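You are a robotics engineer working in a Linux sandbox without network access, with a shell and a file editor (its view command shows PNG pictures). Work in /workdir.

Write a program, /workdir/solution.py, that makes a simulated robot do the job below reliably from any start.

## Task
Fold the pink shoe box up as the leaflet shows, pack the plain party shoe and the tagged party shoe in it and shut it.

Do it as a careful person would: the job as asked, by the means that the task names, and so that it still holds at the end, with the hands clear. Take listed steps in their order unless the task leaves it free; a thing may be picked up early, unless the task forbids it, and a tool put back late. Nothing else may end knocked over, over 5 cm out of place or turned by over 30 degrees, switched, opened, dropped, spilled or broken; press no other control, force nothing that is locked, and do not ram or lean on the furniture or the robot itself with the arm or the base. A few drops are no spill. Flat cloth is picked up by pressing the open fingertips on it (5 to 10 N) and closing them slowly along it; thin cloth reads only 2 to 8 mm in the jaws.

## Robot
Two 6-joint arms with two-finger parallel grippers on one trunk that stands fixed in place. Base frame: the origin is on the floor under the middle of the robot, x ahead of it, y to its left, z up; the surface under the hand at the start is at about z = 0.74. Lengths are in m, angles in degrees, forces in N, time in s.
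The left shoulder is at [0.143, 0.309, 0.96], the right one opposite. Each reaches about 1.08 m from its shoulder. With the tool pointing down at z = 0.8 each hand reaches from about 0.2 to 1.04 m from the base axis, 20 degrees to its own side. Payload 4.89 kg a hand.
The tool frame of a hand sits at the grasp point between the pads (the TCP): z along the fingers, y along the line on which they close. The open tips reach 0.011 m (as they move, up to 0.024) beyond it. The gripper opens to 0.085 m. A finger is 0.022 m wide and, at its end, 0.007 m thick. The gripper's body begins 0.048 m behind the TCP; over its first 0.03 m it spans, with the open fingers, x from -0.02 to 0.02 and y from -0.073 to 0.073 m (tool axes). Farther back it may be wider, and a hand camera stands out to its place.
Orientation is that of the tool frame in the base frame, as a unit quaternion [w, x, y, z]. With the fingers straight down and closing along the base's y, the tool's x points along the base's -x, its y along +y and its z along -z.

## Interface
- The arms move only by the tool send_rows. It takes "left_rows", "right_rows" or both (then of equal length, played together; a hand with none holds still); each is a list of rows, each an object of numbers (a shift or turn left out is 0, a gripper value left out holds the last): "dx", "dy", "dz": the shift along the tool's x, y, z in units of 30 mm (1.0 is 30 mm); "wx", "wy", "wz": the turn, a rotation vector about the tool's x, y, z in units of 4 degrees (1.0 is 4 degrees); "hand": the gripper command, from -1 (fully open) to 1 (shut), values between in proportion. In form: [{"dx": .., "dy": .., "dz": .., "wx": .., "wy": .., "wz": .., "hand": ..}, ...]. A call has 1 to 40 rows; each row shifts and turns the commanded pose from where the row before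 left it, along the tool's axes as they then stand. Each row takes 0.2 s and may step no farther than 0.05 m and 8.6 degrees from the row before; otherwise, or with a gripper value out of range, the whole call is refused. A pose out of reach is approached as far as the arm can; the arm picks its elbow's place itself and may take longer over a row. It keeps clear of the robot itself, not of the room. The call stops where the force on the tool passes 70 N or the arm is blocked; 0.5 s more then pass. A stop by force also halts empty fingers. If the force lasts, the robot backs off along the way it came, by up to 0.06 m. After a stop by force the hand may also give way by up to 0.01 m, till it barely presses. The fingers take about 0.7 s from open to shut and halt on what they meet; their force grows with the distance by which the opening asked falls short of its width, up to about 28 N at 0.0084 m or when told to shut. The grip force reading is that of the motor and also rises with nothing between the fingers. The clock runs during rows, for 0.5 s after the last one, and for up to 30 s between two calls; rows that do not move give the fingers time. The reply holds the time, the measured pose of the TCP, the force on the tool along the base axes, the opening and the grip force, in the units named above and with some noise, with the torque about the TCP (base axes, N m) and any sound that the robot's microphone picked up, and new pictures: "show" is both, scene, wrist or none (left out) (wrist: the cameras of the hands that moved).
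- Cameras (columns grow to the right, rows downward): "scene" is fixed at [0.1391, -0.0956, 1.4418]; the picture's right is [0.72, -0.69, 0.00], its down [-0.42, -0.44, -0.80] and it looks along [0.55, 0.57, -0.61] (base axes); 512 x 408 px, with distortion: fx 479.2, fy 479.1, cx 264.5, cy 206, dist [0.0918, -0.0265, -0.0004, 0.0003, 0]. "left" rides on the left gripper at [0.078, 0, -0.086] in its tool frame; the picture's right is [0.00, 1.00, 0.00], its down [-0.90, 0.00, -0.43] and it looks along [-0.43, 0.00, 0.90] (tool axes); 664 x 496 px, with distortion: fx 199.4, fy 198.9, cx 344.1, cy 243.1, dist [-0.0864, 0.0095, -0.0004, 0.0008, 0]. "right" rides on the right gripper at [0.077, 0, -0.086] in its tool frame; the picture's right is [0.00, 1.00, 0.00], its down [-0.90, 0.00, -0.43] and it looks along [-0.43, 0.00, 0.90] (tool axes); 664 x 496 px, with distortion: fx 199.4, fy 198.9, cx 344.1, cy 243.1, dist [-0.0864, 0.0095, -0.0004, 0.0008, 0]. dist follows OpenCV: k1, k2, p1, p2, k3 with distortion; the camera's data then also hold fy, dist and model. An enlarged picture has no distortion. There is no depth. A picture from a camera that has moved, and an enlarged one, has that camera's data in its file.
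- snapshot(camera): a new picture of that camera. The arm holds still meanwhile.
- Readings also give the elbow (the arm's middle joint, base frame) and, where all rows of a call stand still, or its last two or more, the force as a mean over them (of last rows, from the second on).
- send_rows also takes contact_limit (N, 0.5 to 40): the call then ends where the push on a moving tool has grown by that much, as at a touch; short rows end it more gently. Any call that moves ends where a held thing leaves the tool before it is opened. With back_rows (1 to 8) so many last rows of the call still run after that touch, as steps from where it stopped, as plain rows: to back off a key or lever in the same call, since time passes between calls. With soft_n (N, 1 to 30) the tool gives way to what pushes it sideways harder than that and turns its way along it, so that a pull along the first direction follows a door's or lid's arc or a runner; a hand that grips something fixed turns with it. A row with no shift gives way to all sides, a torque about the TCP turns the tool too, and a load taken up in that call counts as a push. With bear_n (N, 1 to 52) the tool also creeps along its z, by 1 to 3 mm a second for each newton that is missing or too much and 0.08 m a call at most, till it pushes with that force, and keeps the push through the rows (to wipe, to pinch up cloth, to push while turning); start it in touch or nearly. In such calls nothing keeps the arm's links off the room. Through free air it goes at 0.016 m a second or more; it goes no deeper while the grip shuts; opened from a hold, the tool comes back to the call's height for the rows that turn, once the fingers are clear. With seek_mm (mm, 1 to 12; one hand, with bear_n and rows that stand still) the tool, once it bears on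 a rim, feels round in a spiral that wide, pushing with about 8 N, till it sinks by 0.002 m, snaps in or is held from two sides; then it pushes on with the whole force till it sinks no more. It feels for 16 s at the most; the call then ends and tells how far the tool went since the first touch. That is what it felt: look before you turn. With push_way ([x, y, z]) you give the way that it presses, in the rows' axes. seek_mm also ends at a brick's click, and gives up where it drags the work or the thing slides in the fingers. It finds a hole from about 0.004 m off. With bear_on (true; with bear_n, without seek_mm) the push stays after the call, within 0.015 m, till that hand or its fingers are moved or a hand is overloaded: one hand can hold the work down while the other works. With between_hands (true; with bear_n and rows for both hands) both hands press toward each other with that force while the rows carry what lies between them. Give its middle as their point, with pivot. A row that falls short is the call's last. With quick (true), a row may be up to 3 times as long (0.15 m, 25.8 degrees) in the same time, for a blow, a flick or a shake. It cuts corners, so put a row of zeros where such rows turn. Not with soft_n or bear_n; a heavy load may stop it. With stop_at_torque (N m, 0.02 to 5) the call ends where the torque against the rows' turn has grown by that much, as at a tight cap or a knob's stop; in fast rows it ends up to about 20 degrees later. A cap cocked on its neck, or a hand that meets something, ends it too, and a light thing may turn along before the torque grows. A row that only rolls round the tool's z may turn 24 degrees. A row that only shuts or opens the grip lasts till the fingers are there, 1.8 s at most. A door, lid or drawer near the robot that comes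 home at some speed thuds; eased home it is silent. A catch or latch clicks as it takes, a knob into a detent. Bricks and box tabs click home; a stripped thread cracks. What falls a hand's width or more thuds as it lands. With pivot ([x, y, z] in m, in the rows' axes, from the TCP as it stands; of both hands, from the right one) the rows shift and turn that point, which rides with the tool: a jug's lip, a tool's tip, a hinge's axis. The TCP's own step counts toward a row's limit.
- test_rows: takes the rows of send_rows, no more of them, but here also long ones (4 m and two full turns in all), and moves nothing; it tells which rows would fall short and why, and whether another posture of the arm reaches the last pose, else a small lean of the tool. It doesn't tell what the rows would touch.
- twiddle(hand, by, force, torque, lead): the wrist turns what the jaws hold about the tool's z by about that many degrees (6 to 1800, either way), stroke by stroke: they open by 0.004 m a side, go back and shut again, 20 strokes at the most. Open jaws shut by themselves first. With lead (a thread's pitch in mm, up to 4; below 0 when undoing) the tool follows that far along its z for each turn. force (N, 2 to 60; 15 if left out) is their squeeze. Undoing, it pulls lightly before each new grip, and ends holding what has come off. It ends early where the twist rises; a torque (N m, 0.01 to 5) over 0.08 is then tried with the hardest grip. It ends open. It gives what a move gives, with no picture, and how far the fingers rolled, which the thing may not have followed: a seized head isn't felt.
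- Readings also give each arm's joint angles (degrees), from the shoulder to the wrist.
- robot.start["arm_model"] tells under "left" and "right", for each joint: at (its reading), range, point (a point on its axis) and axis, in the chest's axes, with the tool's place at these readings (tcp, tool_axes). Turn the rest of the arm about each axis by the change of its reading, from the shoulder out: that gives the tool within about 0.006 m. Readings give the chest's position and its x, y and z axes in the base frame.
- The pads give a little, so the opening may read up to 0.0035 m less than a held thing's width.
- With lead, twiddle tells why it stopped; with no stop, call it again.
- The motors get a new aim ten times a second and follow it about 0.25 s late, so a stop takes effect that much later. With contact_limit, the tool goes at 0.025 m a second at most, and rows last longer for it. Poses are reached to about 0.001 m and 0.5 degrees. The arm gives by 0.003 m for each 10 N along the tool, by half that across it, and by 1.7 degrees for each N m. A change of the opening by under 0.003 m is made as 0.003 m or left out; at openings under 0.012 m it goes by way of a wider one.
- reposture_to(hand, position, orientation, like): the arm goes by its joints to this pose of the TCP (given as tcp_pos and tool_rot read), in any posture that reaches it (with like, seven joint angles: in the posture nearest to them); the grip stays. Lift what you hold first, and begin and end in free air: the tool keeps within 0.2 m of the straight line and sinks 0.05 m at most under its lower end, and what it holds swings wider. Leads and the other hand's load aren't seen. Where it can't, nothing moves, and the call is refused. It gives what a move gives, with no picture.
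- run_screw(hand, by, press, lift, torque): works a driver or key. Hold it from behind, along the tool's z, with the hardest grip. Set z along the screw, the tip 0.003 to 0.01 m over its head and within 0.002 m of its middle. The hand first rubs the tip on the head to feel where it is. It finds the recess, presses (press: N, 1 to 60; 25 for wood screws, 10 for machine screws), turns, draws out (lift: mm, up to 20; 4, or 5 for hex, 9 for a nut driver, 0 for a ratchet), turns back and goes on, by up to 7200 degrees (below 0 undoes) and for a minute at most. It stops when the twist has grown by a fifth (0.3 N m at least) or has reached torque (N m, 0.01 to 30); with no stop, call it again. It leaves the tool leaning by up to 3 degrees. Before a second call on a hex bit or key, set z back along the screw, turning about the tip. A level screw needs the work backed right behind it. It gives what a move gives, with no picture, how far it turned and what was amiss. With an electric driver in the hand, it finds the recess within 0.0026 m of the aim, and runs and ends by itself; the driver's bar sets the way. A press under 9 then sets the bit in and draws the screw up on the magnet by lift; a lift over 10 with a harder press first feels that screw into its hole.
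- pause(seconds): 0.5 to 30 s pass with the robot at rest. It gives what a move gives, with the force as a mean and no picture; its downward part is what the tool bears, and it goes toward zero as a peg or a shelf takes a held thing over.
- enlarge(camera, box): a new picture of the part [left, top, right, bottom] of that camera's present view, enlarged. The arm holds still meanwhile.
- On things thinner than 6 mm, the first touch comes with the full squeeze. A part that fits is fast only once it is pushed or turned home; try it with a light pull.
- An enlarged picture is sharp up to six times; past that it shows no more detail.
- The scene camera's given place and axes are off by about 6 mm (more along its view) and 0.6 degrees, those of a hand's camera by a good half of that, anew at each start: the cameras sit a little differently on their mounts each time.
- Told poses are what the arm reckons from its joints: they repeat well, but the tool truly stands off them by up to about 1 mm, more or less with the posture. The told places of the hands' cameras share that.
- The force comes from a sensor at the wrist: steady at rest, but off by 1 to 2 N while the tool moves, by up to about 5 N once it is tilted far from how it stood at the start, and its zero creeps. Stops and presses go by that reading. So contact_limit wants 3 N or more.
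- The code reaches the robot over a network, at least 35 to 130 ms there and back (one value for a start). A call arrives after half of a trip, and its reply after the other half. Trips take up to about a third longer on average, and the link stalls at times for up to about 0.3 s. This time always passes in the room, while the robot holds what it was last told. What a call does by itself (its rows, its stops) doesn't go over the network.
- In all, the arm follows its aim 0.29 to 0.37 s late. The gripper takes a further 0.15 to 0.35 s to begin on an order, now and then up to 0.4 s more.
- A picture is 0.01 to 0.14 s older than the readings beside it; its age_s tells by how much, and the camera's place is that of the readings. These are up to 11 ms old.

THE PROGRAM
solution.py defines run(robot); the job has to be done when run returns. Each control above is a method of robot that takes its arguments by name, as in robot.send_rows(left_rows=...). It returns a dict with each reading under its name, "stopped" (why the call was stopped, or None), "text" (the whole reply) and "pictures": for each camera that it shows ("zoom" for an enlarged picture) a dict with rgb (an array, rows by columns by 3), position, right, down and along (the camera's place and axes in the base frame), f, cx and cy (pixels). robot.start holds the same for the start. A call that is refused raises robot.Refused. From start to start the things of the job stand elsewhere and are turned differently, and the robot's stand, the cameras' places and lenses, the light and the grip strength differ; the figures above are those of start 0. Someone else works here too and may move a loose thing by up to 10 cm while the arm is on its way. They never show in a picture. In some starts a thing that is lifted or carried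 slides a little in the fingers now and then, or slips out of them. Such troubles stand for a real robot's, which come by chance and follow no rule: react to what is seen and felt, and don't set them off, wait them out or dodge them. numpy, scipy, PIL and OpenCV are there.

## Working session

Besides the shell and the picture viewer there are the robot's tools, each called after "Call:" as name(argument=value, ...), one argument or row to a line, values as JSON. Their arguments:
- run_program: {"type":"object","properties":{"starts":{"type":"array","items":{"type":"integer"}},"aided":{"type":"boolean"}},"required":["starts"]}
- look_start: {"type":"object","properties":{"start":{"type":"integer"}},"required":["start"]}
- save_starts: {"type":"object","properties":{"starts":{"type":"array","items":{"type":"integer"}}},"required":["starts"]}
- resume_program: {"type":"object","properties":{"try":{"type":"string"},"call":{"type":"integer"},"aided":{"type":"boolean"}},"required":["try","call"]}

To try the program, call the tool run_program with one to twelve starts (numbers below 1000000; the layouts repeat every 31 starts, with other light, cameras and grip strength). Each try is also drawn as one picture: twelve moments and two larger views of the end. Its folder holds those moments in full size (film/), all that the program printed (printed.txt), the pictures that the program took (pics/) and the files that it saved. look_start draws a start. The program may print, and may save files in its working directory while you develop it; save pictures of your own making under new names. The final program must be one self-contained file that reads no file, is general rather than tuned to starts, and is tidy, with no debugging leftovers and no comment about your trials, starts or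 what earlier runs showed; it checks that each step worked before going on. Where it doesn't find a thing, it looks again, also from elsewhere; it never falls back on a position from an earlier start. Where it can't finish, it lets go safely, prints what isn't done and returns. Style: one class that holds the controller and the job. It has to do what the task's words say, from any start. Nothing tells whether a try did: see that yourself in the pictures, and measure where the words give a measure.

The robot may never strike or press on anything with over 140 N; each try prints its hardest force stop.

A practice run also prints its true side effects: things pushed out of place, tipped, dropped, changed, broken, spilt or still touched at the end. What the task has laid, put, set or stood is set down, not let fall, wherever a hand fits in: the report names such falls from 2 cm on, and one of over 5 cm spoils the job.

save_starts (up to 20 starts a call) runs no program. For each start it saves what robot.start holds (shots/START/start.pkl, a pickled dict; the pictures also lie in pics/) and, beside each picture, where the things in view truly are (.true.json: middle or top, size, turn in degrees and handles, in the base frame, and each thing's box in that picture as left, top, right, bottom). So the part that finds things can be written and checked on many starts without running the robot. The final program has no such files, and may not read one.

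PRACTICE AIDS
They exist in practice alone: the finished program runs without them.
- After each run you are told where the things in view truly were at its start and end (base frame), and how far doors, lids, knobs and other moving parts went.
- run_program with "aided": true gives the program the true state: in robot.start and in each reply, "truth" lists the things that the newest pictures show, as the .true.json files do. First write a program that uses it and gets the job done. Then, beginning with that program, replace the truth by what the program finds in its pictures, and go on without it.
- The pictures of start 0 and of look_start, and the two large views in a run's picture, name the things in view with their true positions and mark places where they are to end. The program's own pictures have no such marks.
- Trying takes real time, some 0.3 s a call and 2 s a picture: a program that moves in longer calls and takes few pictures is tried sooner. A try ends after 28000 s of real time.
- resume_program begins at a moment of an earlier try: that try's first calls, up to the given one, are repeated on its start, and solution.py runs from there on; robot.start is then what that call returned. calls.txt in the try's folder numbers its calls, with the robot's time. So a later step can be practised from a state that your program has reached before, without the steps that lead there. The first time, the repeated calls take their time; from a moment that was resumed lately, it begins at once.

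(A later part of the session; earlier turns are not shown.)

```bash
cd /workdir/dev; cat core.py
```

```text
"""Folds the shoe box from its flat blank, packs both shoes and shuts it.

Lengths are in mm, angles in degrees. The box frame has u from the front wall toward the lid, v to the left and z up
from the table; a side is 1 for left and -1 for right.
"""
import re
from contextlib import suppress
from itertools import product

import cv2
import numpy as np
from scipy.spatial.transform import Rotation

HAND = {1: 'left', -1: 'right'}
HANDS = tuple(HAND.values())
U, V, Z = np.eye(3)
TABLE = 740.0
PLACE = ('x', 'y', 'angle')
LID_HINGE = np.array([70.5, 0, 64.3])
FLAPS, EARS_OUT, LID, TUCK = (-70, 70, -241, 241), (-132, 135, -185, 185), (132, 250, -150, 150), (250, 323, -92, 92)
TRAY = (-80, 230, -170, 170)


def vec(*x):
    return np.array(x, float)


def unit(v):
    return np.asarray(v, float) / np.linalg.norm(v)


def sin(a):
    return np.sin(np.radians(a))


def cos(a):
    return np.cos(np.radians(a))


def wrap(a):
    return (a + 180) % 360 - 180


def turn(axis, degrees):
    return cv2.Rodrigues(unit(axis) * np.radians(degrees))[0]


def tool(lean_u=0.0, lean_v=0.0, camera=180.0):
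    """Axes of a tool that points down, its back end leaning toward +u and +v, its camera toward an azimuth."""
    axes = turn(Z, camera) @ np.diag([1, -1, -1])
    lean = np.hypot(lean_u, lean_v)
    return turn(vec(-lean_v, lean_u, 0), lean) @ axes if lean else axes


def swing(first, last, count):
    """Orientations from one to another on which the camera never faces ahead, where the wrist has its stop."""
    ends = []
    for axes in (first, last):
        across = np.cross(-Z, axes[:, 2])
        lean = across * np.arctan2(np.linalg.norm(across), -axes[2, 2]) / max(np.linalg.norm(across), 1e-9)
        x = Rotation.from_rotvec(-lean).apply(axes[:, 0])
        ends.append([*lean, np.arctan2(x[1], x[0]) % (2 * np.pi)])
    way = np.linspace(*ends, count + 1)
    return Rotation.from_rotvec(way[:, :3]) * Rotation.from_rotvec(way[:, 3:] * Z) * Rotation.from_rotvec(np.pi * U)


def place_of(state):
    return vec(*(state[key] for key in PLACE))


def finger_reach(gap):
    """How far the fingertips reach beyond the TCP at an opening."""
    return np.sqrt(57.5 ** 2 - (gap / 2 - 5.7) ** 2) - 33.3


def at_box(place):
    """Whether a shoe's place in the box frame is in, on or close by the box."""
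    return abs(place[1]) < 170 and place[0] < 70


def behind_heel(place):
    """A shoe's place, shifted back to where the camera of the hand that takes it stands out."""
    return place - 70 * vec(cos(place[3]), sin(place[3]), 0, 0, 0)


class Halted(RuntimeError):
    """A move ended before its goal."""


#CLASS
class Core:
    def __init__(self, robot):
        self.robot = robot
        self.now = robot.start
        self.aim, self.clicks = {}, 0
        self.gap = {h: min(85.0, self.width(h)) for h in HANDS}
        for h in HANDS:
            self.resync(h)
        self.state = dict.fromkeys(PLACE + tuple(PANELS), 0.0)
        self.loose, self.busy = set(), set()
        self.shoulders = {side: 1000 * np.add(self.now['arm_model'][h]['point'][0], self.now['chest position'])
                          for side, h in HAND.items()}
        self.table = dict(left=np.inf, right=-np.inf, origin=self.origin, axes=self.axes)
        self.shoes, self.packed = {}, None
        self.greys = {h: [] for h in HANDS}

    # Moving the hands

    @property
    def origin(self):
        return vec(self.state['x'], self.state['y'], TABLE)

    @property
    def axes(self):
        return turn(Z, self.state['angle'])

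    def measured(self, h):
        w, x, y, z = self.now[h + '_tool_rot']
        return 1000 * np.array(self.now[h + '_tcp_pos']), Rotation.from_quat([x, y, z, w]).as_matrix()

    def resync(self, h):
        self.aim[h] = self.measured(h)

    def width(self, h):
        return 1000 * self.now[h + '_gripper_width']

    def tip(self, h):
        p, axes = self.measured(h)
        return self.axes.T @ (p + axes[:, 2] * finger_reach(self.width(h)) - self.origin)

    def force(self, h):
        return self.axes.T @ np.array(self.now[h + '_force'])

    def pose(self, tip, axes, gap=0.0):
        """The TCP pose that puts the point between the fingertips at a place in the box frame."""
        axes = self.axes @ axes
        return self.origin + self.axes @ np.asarray(tip, float) - axes[:, 2] * finger_reach(gap), axes, gap

    def strain(self, side, pose):
        """By how much a wrist is too far from its shoulder, too near to it or to the other one, and too far out.

        Beyond the table's left edge is a wall, and beyond its right edge a bench with things on it.
        """
        p, axes, _ = pose
        centre, across = (p - 242 * axes[:, 2] - self.shoulders[s] for s in (side, -side))
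        radius = max(np.hypot(*centre[:2]), 134)
        aside = turn(Z, np.degrees(np.arctan2(centre[1], centre[0]) + side * np.arcsin(134 / radius))) @ V
        wrist = centre + 100 * unit(np.cross(aside, axes[:, 2])) + 134 * side * aside
        _, v, z = (self.shoulders[side] + wrist - self.table['origin']) @ self.table['axes']
        out = max(v + 76 - self.table['left'], min(self.table['right'] - 165 - v, 205 - z))
        return np.maximum((np.linalg.norm(wrist) - 785, 310 - radius, 325 - np.hypot(*across[:2]), out), 0)

    def easiest(self, side, *ways):
        """Of several places of the fingertips, each with the tool's axes, the first that strains the arm least."""
        tip, axes = min(ways, key=lambda way: self.strain(side, self.pose(*way)).sum())
        return vec(*tip), axes

    def viewpoint(self, side, tip, axes):
        """A pose to take a picture from, shifted as far as the arm's reach demands."""
        p, axes, gap = pose = self.pose(tip, axes)
        far, near, across, _ = self.strain(side, pose)
        own, other = (unit((p - self.shoulders[s]) * (1, 1, 0)) for s in (side, -side))
        return p + (near - far) * own + 1.3 * across * other, axes, gap

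    def rows(self, paths, step, spin):
        """The rows for each hand, and for each row the number of the pose that it heads for."""
        at = {h: self.aim[h] + (self.gap[h],) for h in paths}
        rows, heads = {h: [] for h in paths}, []
        for i, goal in enumerate(dict(zip(paths, poses)) for poses in zip(*paths.values())):
            count = max(1, *(int(np.ceil(np.linalg.norm(goal[h][0] - at[h][0]) / step - 1e-6)) for h in paths))
            while True:
                turns = {h: swing(at[h][1], goal[h][1], count) for h in paths}
                largest = max(np.degrees((r[:-1].inv() * r[1:]).magnitude().max()) for r in turns.values())
                if largest <= spin:
                    break
                count = int(np.ceil(count * largest / spin))
            for h, r in turns.items():
                shifts = r[:-1].inv().apply((goal[h][0] - at[h][0]) / count / 30)
                twists = (r[:-1].inv() * r[1:]).as_rotvec(degrees=True) / 4
                hands = np.clip(1 - 2 * np.linspace(at[h][2], goal[h][2], count + 1)[1:] / 85, -1, 1)
                rows[h] += [dict(zip(('dx', 'dy', 'dz', 'wx', 'wy', 'wz', 'hand'), values))
                            for values in np.column_stack([shifts, twists, hands]).tolist()]
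            at = goal
            heads += [i] * count
        return rows, heads

    def falls_short(self, paths):
        """In how many rows the robot reckons that its arms cannot follow the paths."""
        rows, _ = self.rows(paths, 200, 40)
        text = self.robot.test_rows(**{h + '_rows': r for h, r in rows.items()})['text']
        return sum(len(named.split(',')) for named in re.findall(r'fall short: row ([\d, ]+)', text))

    def move(self, paths, step=30.0, spin=8.0, wait=0, retries=4, strict=True, **options):
        """Play a pose or a list of poses for each hand; a strict move that ends early raises Halted.

        Card that slides between the fingers makes the robot stop as if a load had slipped out, and the move goes on.
        """
        paths = {h: p if isinstance(p, list) else [p] for h, p in paths.items()}
        count = max(map(len, paths.values()))
        paths = {h: p + p[-1:] * (count - len(p)) for h, p in paths.items()}
        rows, heads = self.rows(paths, step, spin)
        for h, p in paths.items():
            rows[h] += [{}] * wait
            self.aim[h], self.gap[h] = p[-1][:2], p[-1][2]
        for i in range(0, len(heads) + wait, 40):
            self.now = self.robot.send_rows(**{h + '_rows': r[i:i + 40] for h, r in rows.items()}, **options)
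            self.clicks += self.now['text'].count('click')
            stop = self.now['stopped'] or ''
            if stop or 'short by' in self.now['text']:
                row = re.search(r'row (\d+)', stop)
                head = heads[min(i + int(row.group(1)) - 1, len(heads) - 1)] if row else 0
                for h, p in paths.items():
                    self.resync(h)
                    self.gap[h] = p[head][2]
                if retries and 'left the tool' in stop:
                    rest = {h: p[head:] for h, p in paths.items()}
                    return self.move(rest, step, spin, wait, retries - 1, strict, **options)
                if strict:
                    raise Halted(stop or 'a pose is out of reach')
                return

    def grip(self, h, gap, wait=2):
        self.move({h: self.aim[h] + (gap,)}, wait=wait)

    def shift(self, h, by, **options):
        """Shift a hand that may be pressing on something, and take its aim anew in free air."""
        self.move({h: (self.aim[h][0] + self.axes @ by, self.aim[h][1], self.gap[h])}, strict=False, **options)
        self.resync(h)
        self.busy.discard(h)

    def dwell(self, seconds):
        self.now = self.robot.pause(seconds=seconds)

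    def bear(self, h, newtons, seconds, stay=False):
        """Push straight down with a force, and again if the push is cut short."""
        for _ in range(4):
            self.now = self.robot.send_rows(**{h + '_rows': [{}] * round(5 * seconds)}, bear_n=newtons, bear_on=stay,
                                            push_way=(self.aim[h][1].T @ -Z).tolist())
            self.clicks += self.now['text'].count('click')
            self.resync(h)
            if not self.now['stopped']:
                break

    def press(self, h, tip, axes, newtons):
        """Set the fingertips on a flat part of the card and leave them pressing there."""
        self.move({h: self.pose(tip + 30 * Z, axes)}, step=25, wait=1)
        self.resync(h)
        self.move({h: self.pose(tip + 8 * Z, axes)}, step=25)
        self.bear(h, newtons, 1.6, stay=True)
        self.busy.add(h)

    def lookout(self, side):
        """The pose from which a hand's camera overlooks the box."""
        return self.viewpoint(side, (-10 - 25 * side, 170 * side, 275), tool(-18 - 4 * side))

    def park(self, *sides):
        self.move({HAND[s]: self.lookout(s) for s in sides}, wait=2, strict=False)
        for s in sides:
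            self.resync(HAND[s])
            self.busy.discard(HAND[s])

    def retreat(self):
        """Let go of the card and draw both hands back along their fingers, last the one that holds the box down."""
        for h in sorted(HANDS, key=lambda h: h in self.busy):
            self.resync(h)
            if self.tip(h)[2] < 240:
                p, axes = self.aim[h]
                gap = self.width(h) + 14 * (self.width(h) > 1)
                self.move({h: (p - 3 * axes[:, 2], axes, min(gap, 85))}, wait=3, strict=False)
                self.shift(h, -110 * axes[:, 2] @ self.axes)
                self.shift(h, max(0, 275 - self.tip(h)[2]) * Z)
        self.park(1, -1)
```

```bash
cd /workdir/dev; sed -n 1,420p steps.py
```

```text
#CLASS
class Steps(Vision):
    # Handling the card

    def approach(self, hover):
        """Take hands to their hover poses; begin anew where the box has been moved meanwhile."""
        for _ in range(3):
            paths = hover()
            self.move(paths, wait=2)
            state = self.locate([self.snap(h) for h in HANDS if h not in self.busy])
            if state and np.abs(place_of(state) - place_of(self.state)).max() < 7:
                return
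            self.park(*(side for side, h in HAND.items() if h in paths))
            self.look()
        self.move(hover())

    def hold(self, h, spot, axes, above):
        """Come from above a spot of the card, press on it, and check that the box lies where it was seen."""
        self.approach(lambda: {h: self.pose(spot + above, axes)})
        self.press(h, spot, axes, 40)
        if len(self.busy) < 2:
            self.look()
        if np.linalg.norm(self.tip(h) - spot) > 20:
            raise Halted('the box has been moved')

    def attempt(self, step, *arguments):
        try:
            step(*arguments)
        except Halted:
            self.retreat()

    def achieve(self, step, done, failure):
        """Do a step, and again while its check fails."""
        for _ in range(3):
            self.attempt(step)
            if done():
                return
        raise RuntimeError(failure)

    def expect(self, angles):
        self.state.update(angles)
        self.loose.update(angles)

    def stands(self, name, least):
        self.look(name)
        return self.state[name] >= least

    def against(self, point, normal, axes):
        """The pose in which the shut fingertips touch the card, from the normal's side, at a point of its middle."""
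        stand = 1.3 + 11 * abs(normal @ axes[:, 0]) + 5.5 * abs(normal @ axes[:, 1])
        return self.pose(point + stand * normal, axes)

    def push_arc(self, hinge, out, up, radius, angles, axes):
        """Poses that push a flap, which lies along out and folds toward up, through the angles."""
        return [self.against(hinge + radius * (cos(a) * out + sin(a) * up), sin(a) * out - cos(a) * up, axes)
                for a in angles]

    def hook_arc(self, hinge, out, length, depth, angles, axes):
        """Poses that fold a flap up with a finger that leans outward and reaches so far under its free edge."""
        slope = np.degrees(np.arctan2(-axes[2, 2], -axes[:, 2] @ out)) + 7
        poses = []
        for a in angles:
            b = max(a, slope)
            edge = hinge + length * (cos(a) * out + sin(a) * Z)
            under = min(depth, (edge[2] - 8) / sin(b))
            poses.append(self.against(edge - under * (cos(b) * out + sin(b) * Z), sin(b) * out - cos(b) * Z, axes))
        return poses

    def lift_edge(self, h, hinge, out, length, axes, newtons, angle, least):
        """Lift the free edge of a flat flap by the friction of an upright finger that is pushed against it.

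        The flap has come along where the finger feels at least so much less force once it has left the edge.
        """
        def at(r, z):
            return self.pose(hinge + (r + 11) * out + z * Z, axes)
        for newtons in (newtons, newtons + 3, newtons + 5):
            self.move({h: [at(length + 9, 40), at(length + 9, 7)]}, step=25, wait=2)
            rest = self.force(h)
            self.move({h: at(length + 9, -4)}, step=2, strict=False, contact_limit=3)
            low = self.tip(h)[2] - 0.5 if self.now['stopped'] else 1 + 4 * abs(axes[2, 1])
            reach = length - newtons / 5
            if low > 9:
                raise Halted('something lies beside a flap')
            self.move({h: at(length + 9, low)})
            for _ in range(4):
                self.move({h: at(reach, low)}, step=2, wait=2)
                push = (self.force(h) - rest) @ out
                if push > newtons - 1.5:
                    break
                reach -= min(4, (newtons - push) / 3)
            centre = (self.tip(h) - hinge) @ out - 11 - length
            rise = np.r_[1:4, 4:10:1.5, 10:angle + 1:2.5]
            self.move({h: [at(centre + (reach - centre) * cos(a), low + (reach - centre) * sin(a)) for a in rise]})
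            self.dwell(3)
            load = self.force(h); self.ang('lifted')
            self.move({h: at(length + 14, 0.9 * length * sin(angle))}, step=10, wait=5)
            self.resync(h)
            print(f'lifted {push:.1f} {load - self.force(h)} centre {centre:.1f} low {low:.1f}')
            if np.linalg.norm(load - self.force(h)) > least:
                return

    def on_front(self, lean=0.0):
        """The tip's place and the tool's axes for the left hand on the front wall; over shoes it takes only the rim."""
        tilt = turn(V, np.clip(self.state['front'], 75, 90) - 90 + lean)
        return vec(-69, 35, 1.3) + (32 if self.packed is None else 48) * tilt @ Z, tilt @ tool(0, 0, 90)

    def pinch_front(self, lean=0.0):
        """Pinch the front wall with the left hand, and so lean it in by an angle."""
        for _ in range(3):
            (seen, _), (tip, axes), gap = self.on_front(), self.on_front(lean), 35 + lean
            self.approach(lambda: {'left': self.pose(seen - 90 * axes[:, 2], axes, gap)})
            self.move({'left': self.pose(seen, axes, gap)}, step=20)
            self.move({'left': self.pose(tip, axes)}, wait=3)
            if 1 < self.width('left') < 6:
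                return tip, axes
            self.let_go(tip, axes)
            self.park(1)
            self.look()
        raise RuntimeError('the front wall cannot be gripped')

    def let_go(self, tip, axes, gap=26):
        self.move({'left': self.pose(tip, axes, gap)}, wait=3)
        self.move({'left': self.pose(tip - 70 * axes[:, 2], axes, gap)})

    def slide(self, goal):
        """Slide the box by its front wall; one that is loose and too near to the shoulder is first leaned in."""
        near = self.strain(1, self.pose(*self.on_front()))[1] > 10
        lean = 106 - min(self.state['front'], 90) if near and 'front' in self.loose else 0
        self.pinch_front(lean)
        paths = {h: [] for h in HANDS}
        for *place, lean in np.linspace([*place_of(self.state), lean], [*goal, 0], 9):
            self.state.update(zip(PLACE, place))
            tip, axes = self.on_front(lean)
            paths['left'].append(self.pose(tip + Z, axes))
            paths['right'].append(self.lookout(-1))
        self.move(paths, step=16, wait=2, strict=False)
        self.let_go(tip, axes)
        self.park(1, -1)

    def room(self, box, zones, places):
        """How far the middle lines of shoes at the places keep from the zones (u, u, v, v) of a box's place."""
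        zones, (x, y, _, heading, _) = np.reshape(zones, (-1, 2, 2)), np.reshape(places, (-1, 5)).T
        along = vec(-62, -20, 20, 58)[:, None]
        points = np.dstack([x + along * cos(heading), y + along * sin(heading)])
        local = ((points - box[:2]) @ turn(Z, box[2])[:2, :2])[:, :, None]
        beyond = np.maximum(zones[..., 0] - local, local - zones[..., 1])
        return (np.linalg.norm(np.maximum(beyond, 0), axis=-1) + np.minimum(beyond.max(-1), 0)).min(0)

    def arrange(self, goal, zones, extremes, left=400, right=220, depth=320, due=None):
        """Slide the box toward a goal, so that the zones are free of shoes and the extremes within reach.

        Each extreme is a side, a place for that hand's fingertips and the tool's two leans. The box's middle keeps
        the distances given from the table's left and right edge, and no more than depth from its front edge. Behind
        the shoe of the side that is due there has to be room for the hand as well. A box turned far to the left would
        bring the wrists to their stops.
        """
        table, views = self.table, self.look()
        extremes = [(side, tip, tool(*leans)) for side, tip, *leans in extremes]
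        for side in self.shoes:
            self.spot_shoe(side, views, 1.45)

        def score(state):
            origin, axes = vec(state['x'], state['y'], TABLE), turn(Z, state['angle'])
            places = [*self.shoes.values(), *(behind_heel(self.shoes[side]) for side in self.shoes if side == due)]
            crowding = (38 - self.room(place_of(state), zones, places)).max(0, initial=0)
            strain = np.ravel([self.strain(side, (origin + axes @ (tip - 24 * hand[:, 2]), axes @ hand, 0))
                               for side, tip, hand in extremes])
            u, v, _ = (origin - table['origin']) @ table['axes']
            overhang = np.maximum((table['front'] + 120 - u, u - table['front'] - depth,
                                   v + left - table['left'], table['right'] + right - v), 0)
            bearing = np.mean([np.degrees(np.arctan2(*(origin - p)[1::-1])) for p in self.shoulders.values()])
            away = np.abs(place_of(state) - goal - max(bearing, 0) * Z) / (35, 35, 6)
            hazard = (crowding @ crowding + strain @ strain) / 50 + overhang @ overhang / 10
            return -away @ np.minimum(away, 4) - hazard - max(state['angle'] - 27, 0) ** 2
        for _ in range(6):
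            starts = ({**self.state, 'angle': self.state['angle'] + a} for a in (0, -20, 20))
            best = max((climb(score, start, dict(x=24, y=24, angle=6), 4) for start in starts), key=score)
            way = np.linspace(place_of(self.state), place_of(best), 5)
            print('arrange', goal, way[0], round(score(self.state), 1), '->', way[-1], round(score(best), 1), self.room(way[-1], zones, [*self.shoes.values()]).min(1, initial=999), 0)
            rooms = {side: self.room(way[-1], zones, place).min(initial=99) for side, place in self.shoes.items()}
            if min(rooms.values(), default=99) < 26:
                self.set_aside(min(rooms, key=rooms.get), zones, way)
            elif score(best) - score(self.state) > 1.5:
                self.attempt(self.slide, way[-1])
            else:
                return
            self.look()

    # Folding the tray

    def front_ways(self, side, steep):
        """How the hand of a side best lifts the front wall's edge and hooks under it, and the other holds the base.

        Close to its own shoulder, a hand has to lean steeply to its side.
        """
        lifts = [(85, 32)] if steep else [(-25, 0), (85, 20)]
        hooks = [(80, 71, 52)] if steep else [(30 + a, a, 35) for a in (0, 15, 30, 45, 55)]
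        lift = self.easiest(side, *(((-152, side * v, 0), tool(0.5, side * lean)) for v, lean in lifts))
        hook = self.easiest(side, *(((-155, side * v, 30), turn(Z, -side * a) @ tool(-lean, 0, 180 + 90 * side))
                                    for v, a, lean in hooks))
        hold = self.easiest(-side, *(((50, 0.55 * lift[0][1] - side * v, 2.6), tool(0, -side * lean))
                                     for v, lean in ((26, 30), (71, 35), (126, 40))))
        return lift, hook, hold

    def raise_front(self):
        """Lift the front wall's edge, reach under it and bend it over until it stands by itself."""
        def cost(side, steep):
            ways = (edge, lifter), (start, hook), hold = self.front_ways(side, steep)
            work = [self.lookout(side), self.pose(edge + (0, 25 * side, 90), lifter), self.pose(edge - 10 * U, lifter),
                    self.pose(start - 5 * U, hook), self.pose(start - 22 * Z, hook), self.pose(start + 140 * U, hook)]
            strain = sum(self.strain(arm, self.pose(*way)).sum() for arm, way in zip((side, side, -side), ways))
            return self.falls_short({HAND[side]: work, HAND[-side]: [self.pose(*hold)] * 6}), steep, strain - 10 * side
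        side, steep = min(product(HAND, (False, True)), key=lambda choice: cost(*choice)); print('front', side, steep)
        h, ((edge, lifter), (start, hook), (spot, holder)) = HAND[side], self.front_ways(side, steep)
        hinge = vec(-69, start[1], 1.3)
        self.hold(HAND[-side], spot, holder, (0, -20 * side, 87))
        self.move({h: self.pose(edge + (0, 25 * side, 90), lifter)})
        if self.state['front'] < 15:
            self.lift_edge(h, edge + 83 * U, -U, 63, lifter, 18 + 2 * steep, 50, 3)
        self.move({h: [self.pose(start, hook), self.pose(start + (10, 0, -22), hook)]})
        self.move({h: self.hook_arc(hinge, -U, 63, 15, range(10, 131, 10), hook)}, step=7)
        self.move({h: self.push_arc(hinge, -U, Z, 50, (140, 150, 160), hook)}, step=5)
        self.dwell(12); self.say('front bent'); self.ang()
        self.expect({'front': 88, 'left front ear': -27, 'right front ear': -27})
        self.move({h: [*self.push_arc(hinge, -U, Z, 50, (140, 120, 100, 80, 70), hook),
                       self.pose(start + (50, 0, 70), hook)]}, step=12)
        self.shift(HAND[-side], vec(0, -40 * side, 100))
        self.park(1, -1)

    def raise_back(self):
        """Bring the right hand under the lid, and with it bend the back wall over until it stands by itself."""
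        under = tool(4, -51, 120)

        def behind(angle, v=-58, radius=218, axes=under):
            return self.push_arc(vec(69, v, 1.3), U, Z, radius, [angle], axes)[0]
        if self.state['back'] < 35:
            tip, axes = self.pinch_front()
            self.move({'right': [self.pose((120, -130, 190), tool(0, -35, 150)), self.pose((285, -140, 150), under)]})
            pivot, tilts = vec(-67, 238, 0), [turn(U, -24 * k) @ turn(V, -5 * k) for k in np.linspace(0, 1, 5)]
            roll = [self.pose(pivot + tilt @ (tip - pivot), tilt @ axes) for tilt in tilts]
            self.move({'left': roll}, step=8, wait=1); self.heights()
            self.move({'right': [self.pose((285, -115, 80), under), self.pose((285, -57, 40), under)]}, step=20); self.heights()
            self.move({'left': roll[::-1]}, step=8); self.heights()
            self.let_go(tip, axes, 56)
            spot, holder = self.easiest(1, *(((-15, -20, 2.6), tool(-20, lean)) for lean in (0, 15, 28)))
            self.move({'left': self.pose(spot + 97 * Z, holder)})
            self.press('left', spot, holder, 35)
            self.move({'right': [behind(a) for a in range(20, 106, 5)]}, step=20)
            self.dwell(4)
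            self.move({'right': [behind(a) for a in range(100, 39, -10)]}, step=25)
            self.shift('left', 110 * Z)
        else:
            angle = min(self.state['back'] - 15, 45)
            self.move({'right': [self.pose((130, -260, 230), tool(0, -35, 150)), self.pose((270, -190, 170), under),
                                 behind(angle, -130), behind(angle)]})
        self.move({'left': self.pose((-10, 205, 100), tool(-25, 10, 135))})
        self.press('left', vec(-10, 205, 2.6), tool(-25, 10, 135), 35)
        sweep = [behind(a, 28 * k - 58, min(218, 52 + 7 * (138 - a)), tool(4 + 11 * k, 31 * k - 51, 120))
                 for a in range(48, 139, 10) for k in [np.interp(a, (88, 138), (0, 1))]]
        self.move({'right': sweep[:-2]}, step=20)
        self.move({'right': sweep[-2:]}, step=8)
        self.move({'right': [behind(a, -30, 52, tool(15, -20, 120)) for a in (145, 152, 160, 168)]}, step=4)
        self.dwell(12); self.say('back bent'); self.ang('back bent')
        self.expect({'back': 92, 'lid': 0, 'left back ear': -35, 'right back ear': -35})
        back = [behind(a, -30, 52, tool(np.interp(a, (85, 140), (45, 15)), -30, 120)) for a in range(150, 79, -10)]
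        self.move({'right': back + [self.pose((130, -190, 70), tool(30, -30, 120)),
                                    self.pose((90, -250, 190), tool(0, -30, 150))]}, step=20)
        self.shift('left', 110 * Z)
        self.park(1, -1)

    def face(self, side):
        """Slide the box to where a side wall can be folded."""
        if side < 0:
            self.arrange((640, 0, -46), [FLAPS, EARS_OUT, (-45, 40, -330, -230)],
                         [(-1, (15, -265, 50), -16, -34), (-1, (-20, -105, 110), -37, 0),
                          (-1, (127, -179, 76), 4, -27), (-1, (-118, -190, 120), -12, -15), (1, (-4, 40, 3), 0, 15)])
        else:
            self.arrange((590, -20, -22), [(-70, 70, -112, 241), (-132, 135, 0, 185), (-45, 40, 230, 330)],
                         [(1, (15, 265, 50), -16, 34), (1, (127, 179, 76), 4, 27), (-1, (-4, -40, 36), 0, -15)],
                         left=455)

    def hold_base(self, side):
        """See to it that a hand holds the box down, at a place where the other can fold its wall."""
        if not self.busy:
            self.face(-side)
        if HAND[side] not in self.busy:
            self.hold(HAND[side], vec(-4, side * 40, 2.6), tool(0, side * 15, 180 - 90 * side), (-36, side * 50, 117))

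    def leave_base(self, side):
        self.shift(HAND[side], 25 * Z)
        self.shift(HAND[side], vec(-35, side * 40, 95))
        self.park(side)

    def ear_path(self, side, end, angles):
        hinge, poses = vec(end * 69, side * 105, 24), []
        for a in angles:
            if end > 0:
                axes = tool(np.interp(a, (-30, 60), (4, -23)), side * np.interp(a, (40, 110), (27, 15)),
                            180 - side * np.interp(a, (40, 100), (90, 0)))
                radius = np.interp(a, (40, 90), (60, 46))
            else:
                axes = tool(np.interp(a, (70, 130), (-12, 5)), side * 15)
                radius = np.interp(a, (0, 70), (54, 46))
            poses += self.push_arc(hinge, side * V, -end * U, radius, [a], axes)
        return poses

    def fold_ear(self, side, end, name):
        """Bend an ear so far in that it springs back to the line of the side wall."""
        self.hold_base(-side)
        h, out, up, ahead = HAND[side], side * self.axes @ V, 75 * Z, self.axes @ U
        path = self.ear_path(side, end, range(-50 - 10 * (end > 0), 161, 10))
        p, axes, _ = path[0]
        self.move({h: [(p + 1.6 * up + 65 * out - 50 * (end + 1) * ahead, axes, 0), (p + 0.7 * up + 55 * out, axes, 0),
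                       (p + 25 * out, axes, 0), path[0]]})
        self.move({h: path}, step=12)
        self.dwell(10); self.say('ear')
        self.expect({name: 88})
        back = self.ear_path(side, end, range(150, 89, -10))
        p, axes, _ = back[-1]
        self.move({h: back + [(p + 28 * out, axes, 0), (p + 45 * out + up - 20 * ahead, axes, 0)]}, step=15)
        self.park(side)

    def roll_path(self, side):
        """Poses in which one finger stands a side wall up and rolls it over while the other comes to lie behind it."""
        out, poses = side * V, []

        def way(angle):
            return cos(angle) * out + sin(angle) * Z

        def add(point, facing, lean, slant, gap=0, behind=None):
            axes, across, normal = turn(U, -side * lean) @ tool(-slant), way(-lean), way(facing - 90)
            finger = point + slant * U + normal * (1.3 + 11 * abs(normal @ axes[:, 0]) + 2.5 * abs(normal @ across))
            if behind:
                gap = (109.6 + behind - finger @ out) / cos(lean) - 3.5
            poses.append(self.pose(finger + (3.5 + gap / 2) * across, axes, gap))
        for outer, top, inner, radius, *hand in (
                (0, 0, 40, 27, 35, 15), (6, 5, 48, 26, 35, 15), (18, 8, 52, 26, 35, 15), (32, 8, 54, 26, 33, 20),
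                (46, 8, 54, 27, 30, 26, 10), (60, 8, 54, 28, 27, 32, 25), (75, 8, 54, 29, 24, 37, 40),
                (90, 10, 55, 31, 20, 37, 55), (90, 30, 55, 33, 20, 37, 50), (90, 48, 56, 35, 18, 37, 0, 12),
                (90, 65, 57, 37, 13, 37, 0, 9), (90, 78, 60, 39, 7, 37, 0, 6), (90, 86, 68, 40, 2, 37, 0, 4),
                (90, 88, 79, 40, 0, 37, 0, 2)):
            facing = outer + top + inner
            crease = 108.3 * out + 1.3 * Z + 63.2 * way(outer) + 6.7 * way(outer + top)
            add(crease + radius * way(facing), facing, *hand)
        return poses

    def fold_side(self, side):
        """Stand a side wall up, roll it over the ears and press it down until its tabs click."""
        h, lifter, astride = HAND[side], tool(camera=270), tool(-37)
        self.hold_base(-side)
        self.move({h: self.pose((-4, side * 250, 110), lifter)})
        self.lift_edge(h, vec(-4, side * 177, 0), side * V, 61.2, lifter, 15, 68, 0.8); self.ang('rest')
        path = self.roll_path(side)
        axes = self.axes.T @ path[0][1]
        self.move({h: [self.pose((15, side * 265, 50), axes), self.pose((15, side * 245, 14), axes), path[0]]}, step=15)
        self.move({h: path[1:8]}, step=10)
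        self.move({h: path[8:]}, step=5); self.ang('rolled')
        self.move({h: self.pose((37, side * 105, 26), astride, 14)}, wait=2)
        self.leave_base(-side)
        self.busy.add(h)
        self.clicks = 0
        self.expect({f'{h} {part}': 90 for part in ('outer', 'top', 'inner')})
        for gap, newtons in ((7.5, 40), (4.5, 50), (7.5, 52), (1, 52)):
            self.grip(h, gap)
            self.bear(h, newtons, 4); self.say(f'pressed {self.clicks}', [h]); self.ang()
            if self.clicks:
                break
        else:
            self.hold_base(-side)
        self.move({h: self.pose(self.tip(h) + 3 * Z, astride, 26)}, wait=3)
        self.move({h: self.pose((-20, side * 105, 110), astride, 26)})
        self.park(side)

    def locked(self, h):
        """Whether a side wall stands rolled over; from then on it holds the ears and the other walls square."""
        parts = [f'{h} {part}' for part in ('outer', 'top', 'inner')]
        square = dict.fromkeys(['front', 'back', f'{h} front ear', f'{h} back ear', *parts], 90)
        self.loose -= set(parts[1:])
        for _ in range(2):
            self.state.update(square)
            if self.stands(parts[0], 78):
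                self.state.update(square)
                self.loose -= set(square)
                return True
        self.expect(dict.fromkeys(parts, self.state[parts[0]]))
        self.look(*parts)
        return False

    def build_side(self, side):
        h = HAND[side]
        for end, name in ((1, h + ' back ear'), (-1, h + ' front ear')):
            self.achieve(lambda: self.fold_ear(side, end, name), lambda: self.stands(name, 50),
                         f'the {name} does not stay in')
        self.achieve(lambda: self.fold_side(side), lambda: self.locked(h), f'the {h} wall is not locked')
        if self.busy:
            self.leave_base(-side)

    # Packing the shoes

    def holding(self, place, hand, gap=0.0, back=0.0):
        """The pose of a hand, with the axes given in the shoe's own, that holds by its waist a shoe at a place."""
        place = vec(*place)
        shoe = turn(Z, place[3]) @ turn(V, place[4])
        axes = shoe @ hand
        return self.pose(place[:3] + shoe @ vec(-8, 0, 18) - back * axes[:, 2], axes, 46)[:2] + (gap,)

    def stance(self, side, place):
        """The least lean toward the heel, and cant, with which an arm reaches a shoe and then the box."""
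        def cost(lean, cant):
            poses = (self.holding(place, tool(-lean, -cant)),
                     self.holding(place + (0, 0, 50, 0, 0), tool(-lean, -cant), back=60),
                     self.holding((-20, -17 * side, 52, -90 * side, 18), tool(-lean)))
            return abs(lean - place[4]) + 2 * cant + np.max([self.strain(side, pose) for pose in poses], 0).sum()
        return min(product(range(15, 50, 5), range(0, 25, 5)), key=lambda angles: cost(*angles))

    def shoe_in_box(self, views):
        """The place of a shoe, other than the one packed before, that is in the box or on a side wall, or None."""
        level, leaning = product((-16, 0, 16), [2.6], [0]), product((-60, -45, -30, 30, 45, 60), [35], (-25, 25))
        places = [(u, v, z, heading, pitch) for v, z, pitch in (*level, *leaning)
                  for u, heading in product(range(-40, 41, 8), (-105, -90, -75, 75, 90, 105))]
```

```bash
cd /workdir/dev; sed -n 420,750p steps.py
```

```text
                  for u, heading in product(range(-40, 41, 8), (-105, -90, -75, 75, 90, 105))]
        place = self.find_shoe(views, self.in_base(places), 0.8)
        return None if place is None else self.in_box(place)

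    def seated(self, place, least):
        """Whether a shoe stands lengthwise on the floor of the box, at least so far toward its back."""
        if place is None or place[0] < least:
            return False
        return (np.abs(np.abs(place[1:]) - (0, 2.6, 90, 0)) < (22, 3, 20, 9)).all()

    def make_room(self, side):
        self.arrange((620, 0, -42), [TRAY], [(-1, (-29, -8, 100), 0, -15), (1, (-25, 235, 58), -40, 0)], due=side)

    def stray_shoe(self):
        """The place of a shoe that lies in, on or against the box, as seen from four sides, or None."""
        views = self.look()
        for side, h in HAND.items():
            self.move({h: self.viewpoint(side, (-45, side * 50, 215), tool(-20))}, wait=2, strict=False)
            views.append(self.snap(h))
            self.park(side)
        places = [(u, v, z, heading, pitch)
                  for u, v, heading in product(range(-90, 51, 14), range(-168, 169, 14), range(0, 360, 20))
                  for z, pitch in ((2, 0), (35, -25), (35, 25), (48, -38), (48, 38), (66, 0))]
        place = self.find_shoe(views, self.in_base(places), 0.9)
        return None if place is None else self.in_box(place)

    def seek_shoe(self, side, first):
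        """Look for a shoe on its side of the table, from several places if need be; draw the box away if it is near.

        What shines on the table can hide a shoe from one place, so each search has another place first.
        """
        h = HAND[side]
        self.make_room(side)
        for u, v, lean in np.roll([(130, 270, 25), (200, 230, 10), (-20, 260, 10)], -first, 0):
            self.move({h: self.viewpoint(side, (u, side * v, 275), tool(-lean))}, wait=2, strict=False)
            found = self.spot_shoe(side, [self.snap(h)], 1.25)
            if found is not None:
                if self.room(place_of(self.state), [TRAY], [found, behind_heel(found)]).min() > 10:
                    return self.in_box(found)
                break
        self.park(side)
        stray = self.stray_shoe()
        if stray is not None and (found is None or stray[2] > 12):
            return stray
        if side not in self.shoes:
            raise RuntimeError('a shoe cannot be found')
        self.make_room(side)
        return self.in_box(self.shoes[side])

    def hover_over(self, side, place):
        """Hover over a shoe and check that it is still there; returns its place and the stance."""
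        lean, cant = self.stance(side, place); print('stance', lean, cant)
        way = [self.holding(place + (0, 0, 50, 0, 0), tool(-lean, -cant), 80, back) for back in (130, 60)]
        self.move({HAND[side]: way}, wait=2, strict=False)
        if place[2] > 1:
            return place, lean, cant
        seen = self.find_shoe([self.snap(HAND[side])], self.in_base([place]), 0.95)
        if seen is None or np.abs(wrap(self.in_box(seen) - place)).max() > 15:
            raise Halted('a shoe is not where it was seen')
        return self.in_box(seen), lean, cant

    def lower(self, h, way, hand):
        """Lower the shoe by feel along a way; tells whether it came to the way's end."""
        path = [self.holding(place, hand) for place in way]
        self.move({h: path}, step=8, wait=1, retries=0, strict=False, contact_limit=6); self.say('down', [h])
        return self.measured(h)[0][2] < path[-1][0][2] + 10

    def put_in(self, side, u, height, hand):
        """Dip the shoe's toe into the box and bring it up to the far wall, then lower the heel.

        A shoe that sits too far forward in the fingers so pushes the box along under itself.
        """
        h, heading = HAND[side], -90 * side
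        self.state = self.locate([self.snap(HAND[-side])]) or self.state
        dip = [(u, side * v, z, heading, 18) for v, z in ((35, 90), (35, 56), (-17, 52))]
        self.move({h: self.holding(dip[0], hand)}, retries=0)
        if self.lower(h, dip[1:], hand):
            reached = self.in_base(dip)[-1]
            self.state = self.locate([self.snap(HAND[-side])]) or self.state
            v = self.in_box(reached)[1]
            self.lower(h, [(u, v + side * dv, z, heading, 0) for dv, z in ((5, 35), (15, 2.6 + height))], hand)

    def fetch(self, side, place, lean, cant):
        """Grip a shoe by its waist and lift it; tells whether it is so far off that only its heel is held."""
        h, gap, hand = HAND[side], 56 if place[2] > 1 else 80, tool(-lean, -cant)
        remote = self.strain(side, self.holding(place, hand))[0] > 20
        spot = place - 42 * remote * vec(cos(place[3]), sin(place[3]), 0, 0, 0)
        self.move({h: self.holding(spot, hand, gap, 45)}, wait=3 * (gap < 80))
        self.move({h: self.holding(spot, hand, gap)}, step=8, contact_limit=10)
        self.move({h: self.holding(spot, hand)}, wait=4); self.say('fetched', [h])
        if not 30 < self.width(h) < 54 or (place[2] < 1 and abs(self.slip(h, place)) > 25):
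            raise Halted('a shoe is not gripped by its waist')
        self.move({h: self.holding(spot + (0, 0, 88 if at_box(spot) else 12, 0, 0), hand)}, retries=0)
        return remote

    def leave_shoe(self, h):
        self.grip(h, max(54, self.width(h) + 9), 3)
        self.shift(h, 42 * Z, step=15)
        self.shift(h, 46 * Z - 10 * U, step=15)

    def put_down(self, h, way, hand):
        """Carry a shoe along a way and set it on the table at the way's end."""
        self.move({h: [self.holding(place, hand) for place in way]}, step=20, retries=0)
        self.lower(h, [(*way[-1][:2], -2, *way[-1][3:])], hand)

    def stow(self, side, place, u, height):
        """Carry a shoe round the lid's wing, across the side wall and down into the box.

        A shoe that can be reached only by its heel, or that stays on top of the box, is set down beside it.
        """
        place, lean, cant = self.hover_over(side, place)
        h, hand, heading = HAND[side], tool(-lean), -90 * side
        way = [(40, side * 255, 12, 0, 0), (-25, side * 235, 40, 0, 0), (-35, side * 190, 88, heading / 3, 0),
               (-30, side * 100, 88, heading, 0), (min(u, -12), side * 35, 88, heading, 0)]
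        if self.fetch(side, place, lean, cant):
            self.put_down(h, way[:1], hand)
        else:
            self.carry(h, [self.holding(step, hand) for step in way[4 * at_box(place):]])
            self.put_in(side, u, height, hand)
            if self.tip(h)[2] > 72:
                self.shift(h, 55 * Z, retries=0)
                self.put_down(h, np.array(way[3::-1]) + np.outer((40, 40, 40, 20), (0, 0, 1, 0, 0)), hand)
        self.leave_shoe(h)

    def set_aside(self, side, zones, way):
        """Move a shoe to a spot along the table's side edge that the zones do not touch on the box's way."""
        def cost(place):
            room = min(self.room(box, zones, place).min() for box in way)
            return self.strain(side, self.holding(self.in_box(place), tool(-30))).sum() + 2 * max(60 - room, 0)
        h, table = HAND[side], self.table
        v = table['left'] - 130 if side > 0 else table['right'] + 65
        spot = self.in_box(min((vec(*table['origin'] + table['axes'] @ (u, v, 0), table['angle'], 0)
                                for u in np.arange(table['front'] + 250, table['back'] - 110, 15)), key=cost))
        print('aside', self.shoes[side], self.in_base([spot])[0], cost(self.in_base([spot])[0]))
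        try:
            place, lean, cant = self.hover_over(side, self.in_box(self.shoes[side]))
            lean = max(lean, self.stance(side, spot)[0])
            self.fetch(side, place, lean, cant)
            self.put_down(h, [spot + (0, 0, 12, 0, 0)], tool(-lean, -cant))
            self.leave_shoe(h)
        except Halted:
            self.release(h)
        self.spot_shoe(side, [self.snap(h)], 1.2)
        self.park(side)

    def carry(self, h, path):
        self.move({h: path}, step=20, wait=2, retries=0)

    def release(self, h):
        """Open a hand and lift it; a shoe that it still holds is first set down by feel."""
        if self.width(h) > self.gap[h] + 25:
            self.shift(h, -self.tip(h)[2] * Z, step=8, contact_limit=6)
        self.grip(h, max(56, self.gap[h]))
        self.shift(h, 100 * Z)

    def pack(self, side, u, height):
        place = None
        for count in range(8):
            try:
                self.stow(side, self.seek_shoe(side, count) if place is None else place, u, height)
            except Halted:
                self.release(HAND[side])
            self.park(side)
            place = self.shoe_in_box(self.look()); self.shoe_truth()
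            if self.seated(place, u - 12):
                self.shoes.pop(side, None)
                return
            if place is not None:
                place = self.stray_shoe()
        raise RuntimeError('a shoe is not in the box')

    def at_back(self):
        """Whether the first shoe stands at the back wall; from then on it is left out of the search for shoes."""
        place = self.shoe_in_box(self.look())
        self.packed = place if self.seated(place, 24) else None
        return self.packed is not None

    def push_back(self):
        """Open the fingers between the front wall and the first shoe, which so slides to the back wall."""
        axes = tool(7, 0, 90)
        self.approach(lambda: {'left': self.pose((-44, 0, 125), tool(0, 0, 90))})
        self.move({'left': [self.pose((-44, 0, 60), axes), self.pose((-48, 0, 21), axes)]}, step=15, contact_limit=10)
        self.move({'left': [self.pose((gap / 2 - 48, 0, 21 - gap / 15), axes, gap) for gap in range(6, 64, 7)]}, wait=3); self.say('spread')
        self.move({'left': self.pose((-20, 0, 19), axes, 40)}, wait=2)
        self.move({'left': self.pose((-30, 0, 125), tool(0, 0, 90), 40)})
        self.park(1)

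    # Shutting the lid

    def fold_tuck(self):
        """Pinch the tuck flap and twist it toward the box."""
        def at(angle, gap=0.0, reach=27, down=0.0, aside=0.0):
            tilt = turn(V, -angle)
            return self.pose(vec(72, aside, 198.8 - down) + reach * tilt @ Z, tilt @ tool(0, 0, 90), gap)
        self.approach(lambda: {'left': self.pose((-10, 170, 250), tool(-10, 5, 120), 60)})
        self.move({'left': [at(8, 60, aside=135), at(8, 60)]})
        self.move({'left': at(8)}, wait=3)
        self.move({'left': [at(a, down=1.5) for a in range(16, 89, 9)]}, spin=5, strict=False)
        self.dwell(12); self.say('tuck')
        self.expect({'tuck': 47})
        self.move({'left': [at(a, down=0.5) for a in range(79, 54, -8)]}, spin=5)
        self.move({'left': at(55, 40)}, wait=3)
        self.move({'left': at(55, 40, 85)})
        self.park(1)

    def wing_grip(self, side, wing, lid=0.0, gap=0.0, back=0.0):
        """The pose of a hand that pinches a wing of the lid."""
        twist, shut = turn(Z, side * wing), turn(V, -lid)
        axes = twist @ tool(0, side * 25, 180 - 90 * side)
        tip = vec(0, side * 97, 72) + twist @ (side * 38 * V) - back * axes[:, 2]
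        return self.pose(LID_HINGE + shut @ tip - np.interp(lid, (0, 15), (0.5, 2)) * Z, shut @ axes, gap)

    def enter_wings(self):
        """Pinch both wings, twist them in and lower the lid by them until they are between the side walls."""
        def both(*poses):
            return {h: [self.wing_grip(side, *pose) for pose in poses] for side, h in HAND.items()}
        self.approach(lambda: {h: self.pose((0, side * 190, 220), tool(0, side * 15, 180 - 60 * side), 50)
                               for side, h in HAND.items()})
        wing, lid = np.mean([self.state[h + ' wing'] for h in HANDS]), self.state['lid']
        self.move(both((wing, lid, 50, 70), (wing, lid, 50)), step=18)
        self.move(both((wing, lid)), wait=3)
        self.expect({'left wing': 50, 'right wing': 50})
        if not all(1 < self.width(h) < 6 for h in HANDS):
            raise Halted('a wing is not gripped')
        self.move(both(*((wing, a) for a in np.linspace(lid, 0, 6)), *((a,) for a in np.linspace(wing, 95, 6))), spin=5); self.say('wings'); self.ang()
        self.move(both(*((np.interp(a, (30, 45), (95, 90)), a) for a in range(0, 46, 5))), spin=3); self.say('lid'); self.ang()

    def leave_wing(self, side):
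        self.move({HAND[side]: self.wing_grip(side, 90, 45, 18)}, wait=3)
        self.move({HAND[side]: self.wing_grip(side, 90, 45, 18, 75)}, step=15)

    def claw(self, lid, tuck, gap, lift=0.0):
        """The pose of the left hand with one fingertip on the tuck flap and the other over the lid."""
        along = turn(V, -lid - tuck) @ Z
        finger = LID_HINGE + turn(V, -lid) @ vec(0, 20, 134.5) + 27 * along + 3.3 * np.cross(V, along) + lift * Z
        return self.pose(finger + (gap / 2 + 2) * turn(V, -31) @ U, tool(-31, 0, 90), gap)

    def lid_push(self, lid, gap, lift=0.0):
        """The pose of the left hand with its far fingertip on the lid."""
        finger = LID_HINGE + turn(V, -lid) @ vec(1.3, 20, 108) + lift * Z
        return self.pose(finger - gap / 2 * turn(V, -31) @ U, tool(-31, 0, 90), gap)

    def enter_tuck(self):
        """Take the lid over from the wings, back the box with the right hand and steer the flap into it."""
        stop = tool(8, -10, min(330, 352 - self.state['angle']))
        self.leave_wing(1)
        self.move({'left': self.viewpoint(1, (-150, 120, 190), tool(-50, 8, 150))}, wait=2)
        self.state.update({'lid': 45, 'left wing': 88, 'right wing': 88})
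        self.loose, self.busy = set(), {'right'}
        self.look()
        self.move({'left': [self.pose((-100, 50, 210), tool(-31, 0, 90), 50), self.claw(45, 47, 50, 20)]})
        self.move({'left': self.claw(45, 47, 50)}, step=8, wait=1); self.say('touch')
        self.leave_wing(-1); self.ang('right free')
        self.move({'right': [self.pose((-90, -200, 140), tool(-33, -18, 200)),
                             self.pose((20, -200, 150), tool(0, -8, 270)),
                             *(self.pose(tip, stop) for tip in ((115, -170, 110), (105, -10, 60), (97, -10, 38)))]})
        self.move({'right': self.pose((80, -10, 38), stop)}, step=5); self.say('stop'); self.ang()
        tip_in = ((48, 58, 50), (52, 70, 50), (55, 82, 50))
        curl = ((57, 95, 46), (58, 108, 38), (60, 121, 30))
        sink = ((65, 120, 31), (70, 116, 34))
        for phase in (tip_in, curl, sink):
            self.move({'left': [self.claw(*angles) for angles in phase]}, step=5, wait=1); self.say('tuck'); self.ang()
        self.move({'left': [self.lid_push(70 + k / 2, 34 + 4 * k) for k in range(1, 6)]}, wait=2); self.say('open'); self.ang()
        self.move({'right': [self.pose((105, -10, 50), stop), self.pose((105, -60, 190), tool(0, -10, 300))]})
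        self.park(-1)

    def close_lid(self):
        if self.state['lid'] < 45:
            self.enter_wings()
            self.enter_tuck()
        elif self.state['tuck'] > 75:
            self.approach(lambda: {'left': self.lid_push(60, 54, 30)})
        else:
            raise RuntimeError('the tuck flap is outside the box')
        self.move({'left': [self.lid_push(lid, 54) for lid in (74, 78, 82, 86, 89, 92)]}, step=5); self.say('shut'); self.ang()
        self.dwell(10)
        self.move({'left': self.lid_push(92, 54, 80)}, step=8)

    def is_shut(self):
        """Look across the lid from both sides: it has to lie flat, its flap inside."""
        self.move({h: self.viewpoint(side, (-50, side * 160, 165), tool(-43, side * 20, 180 - 25 * side))
                   for side, h in HAND.items()}, wait=2, strict=False)
        flaps = {'lid': 90, 'tuck': 90, 'left wing': 88, 'right wing': 88}
        self.expect(flaps)
        views = self.look(*flaps)
        self.park(1, -1); print('excess', [self.excess({**self.state, **flaps}, view) for view in views])
        return min(self.excess({**self.state, **flaps}, view) for view in views) < 12

    # The job

    def walls(self):
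        self.achieve(self.raise_front, lambda: self.stands('front', 65), 'the front wall does not stand')
        self.arrange((630, 10, -45), [FLAPS, EARS_OUT, LID, TUCK],
                     [(-1, (285, -140, 150), 4, -51), (-1, (285, -57, 40), 4, -51), (-1, (87, -30, 51), 45, -30),
                      (1, (-15, -20, 100), -20, 28), (1, (-69, 35, 32), 0, 0)], depth=180)
        self.achieve(self.raise_back, lambda: self.stands('back', 80), 'the back wall does not stand')

    def right_side(self):
        self.build_side(-1)

    def left_side(self):
        self.build_side(1)

    def shoes_in(self):
        self.pack(1, -5, 0)
        self.achieve(self.push_back, self.at_back, 'the first shoe is not at the back')
        self.pack(-1, -29, 8)

    def shut(self):
        self.arrange((575, -10, -22), [],
                     [(1, (-145, 105, 190), -50, 8), (1, (-88, 97, 112), -70, 0), (1, (35, 0, 198), -91, 0),
                      (-1, (-105, -150, 130), -45, -10), (-1, (105, -10, 60), 8, -10)], left=430, right=155)
        self.achieve(self.fold_tuck, lambda: self.stands('tuck', 30), 'the tuck flap is not folded')
        self.achieve(self.close_lid, self.is_shut, 'the lid is not shut')

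    def work(self):
        stages = [(self.calibrate, 'finding the blank'), (self.walls, 'the front and back walls'),
                  (self.right_side, 'the right wall'), (self.left_side, 'the left wall'),
                  (self.shoes_in, 'packing the shoes'), (self.shut, 'shutting the lid')]
        try:
            while stages:
                stages[0][0]()
                del stages[0]
            print('The box is folded, packed and shut.')
        except (RuntimeError, ValueError, self.robot.Refused) as error:
            print(f'Stopped: {error}. Not done: {", ".join(name for _, name in stages)}.')
            with suppress(RuntimeError, self.robot.Refused):
                self.retreat()
```

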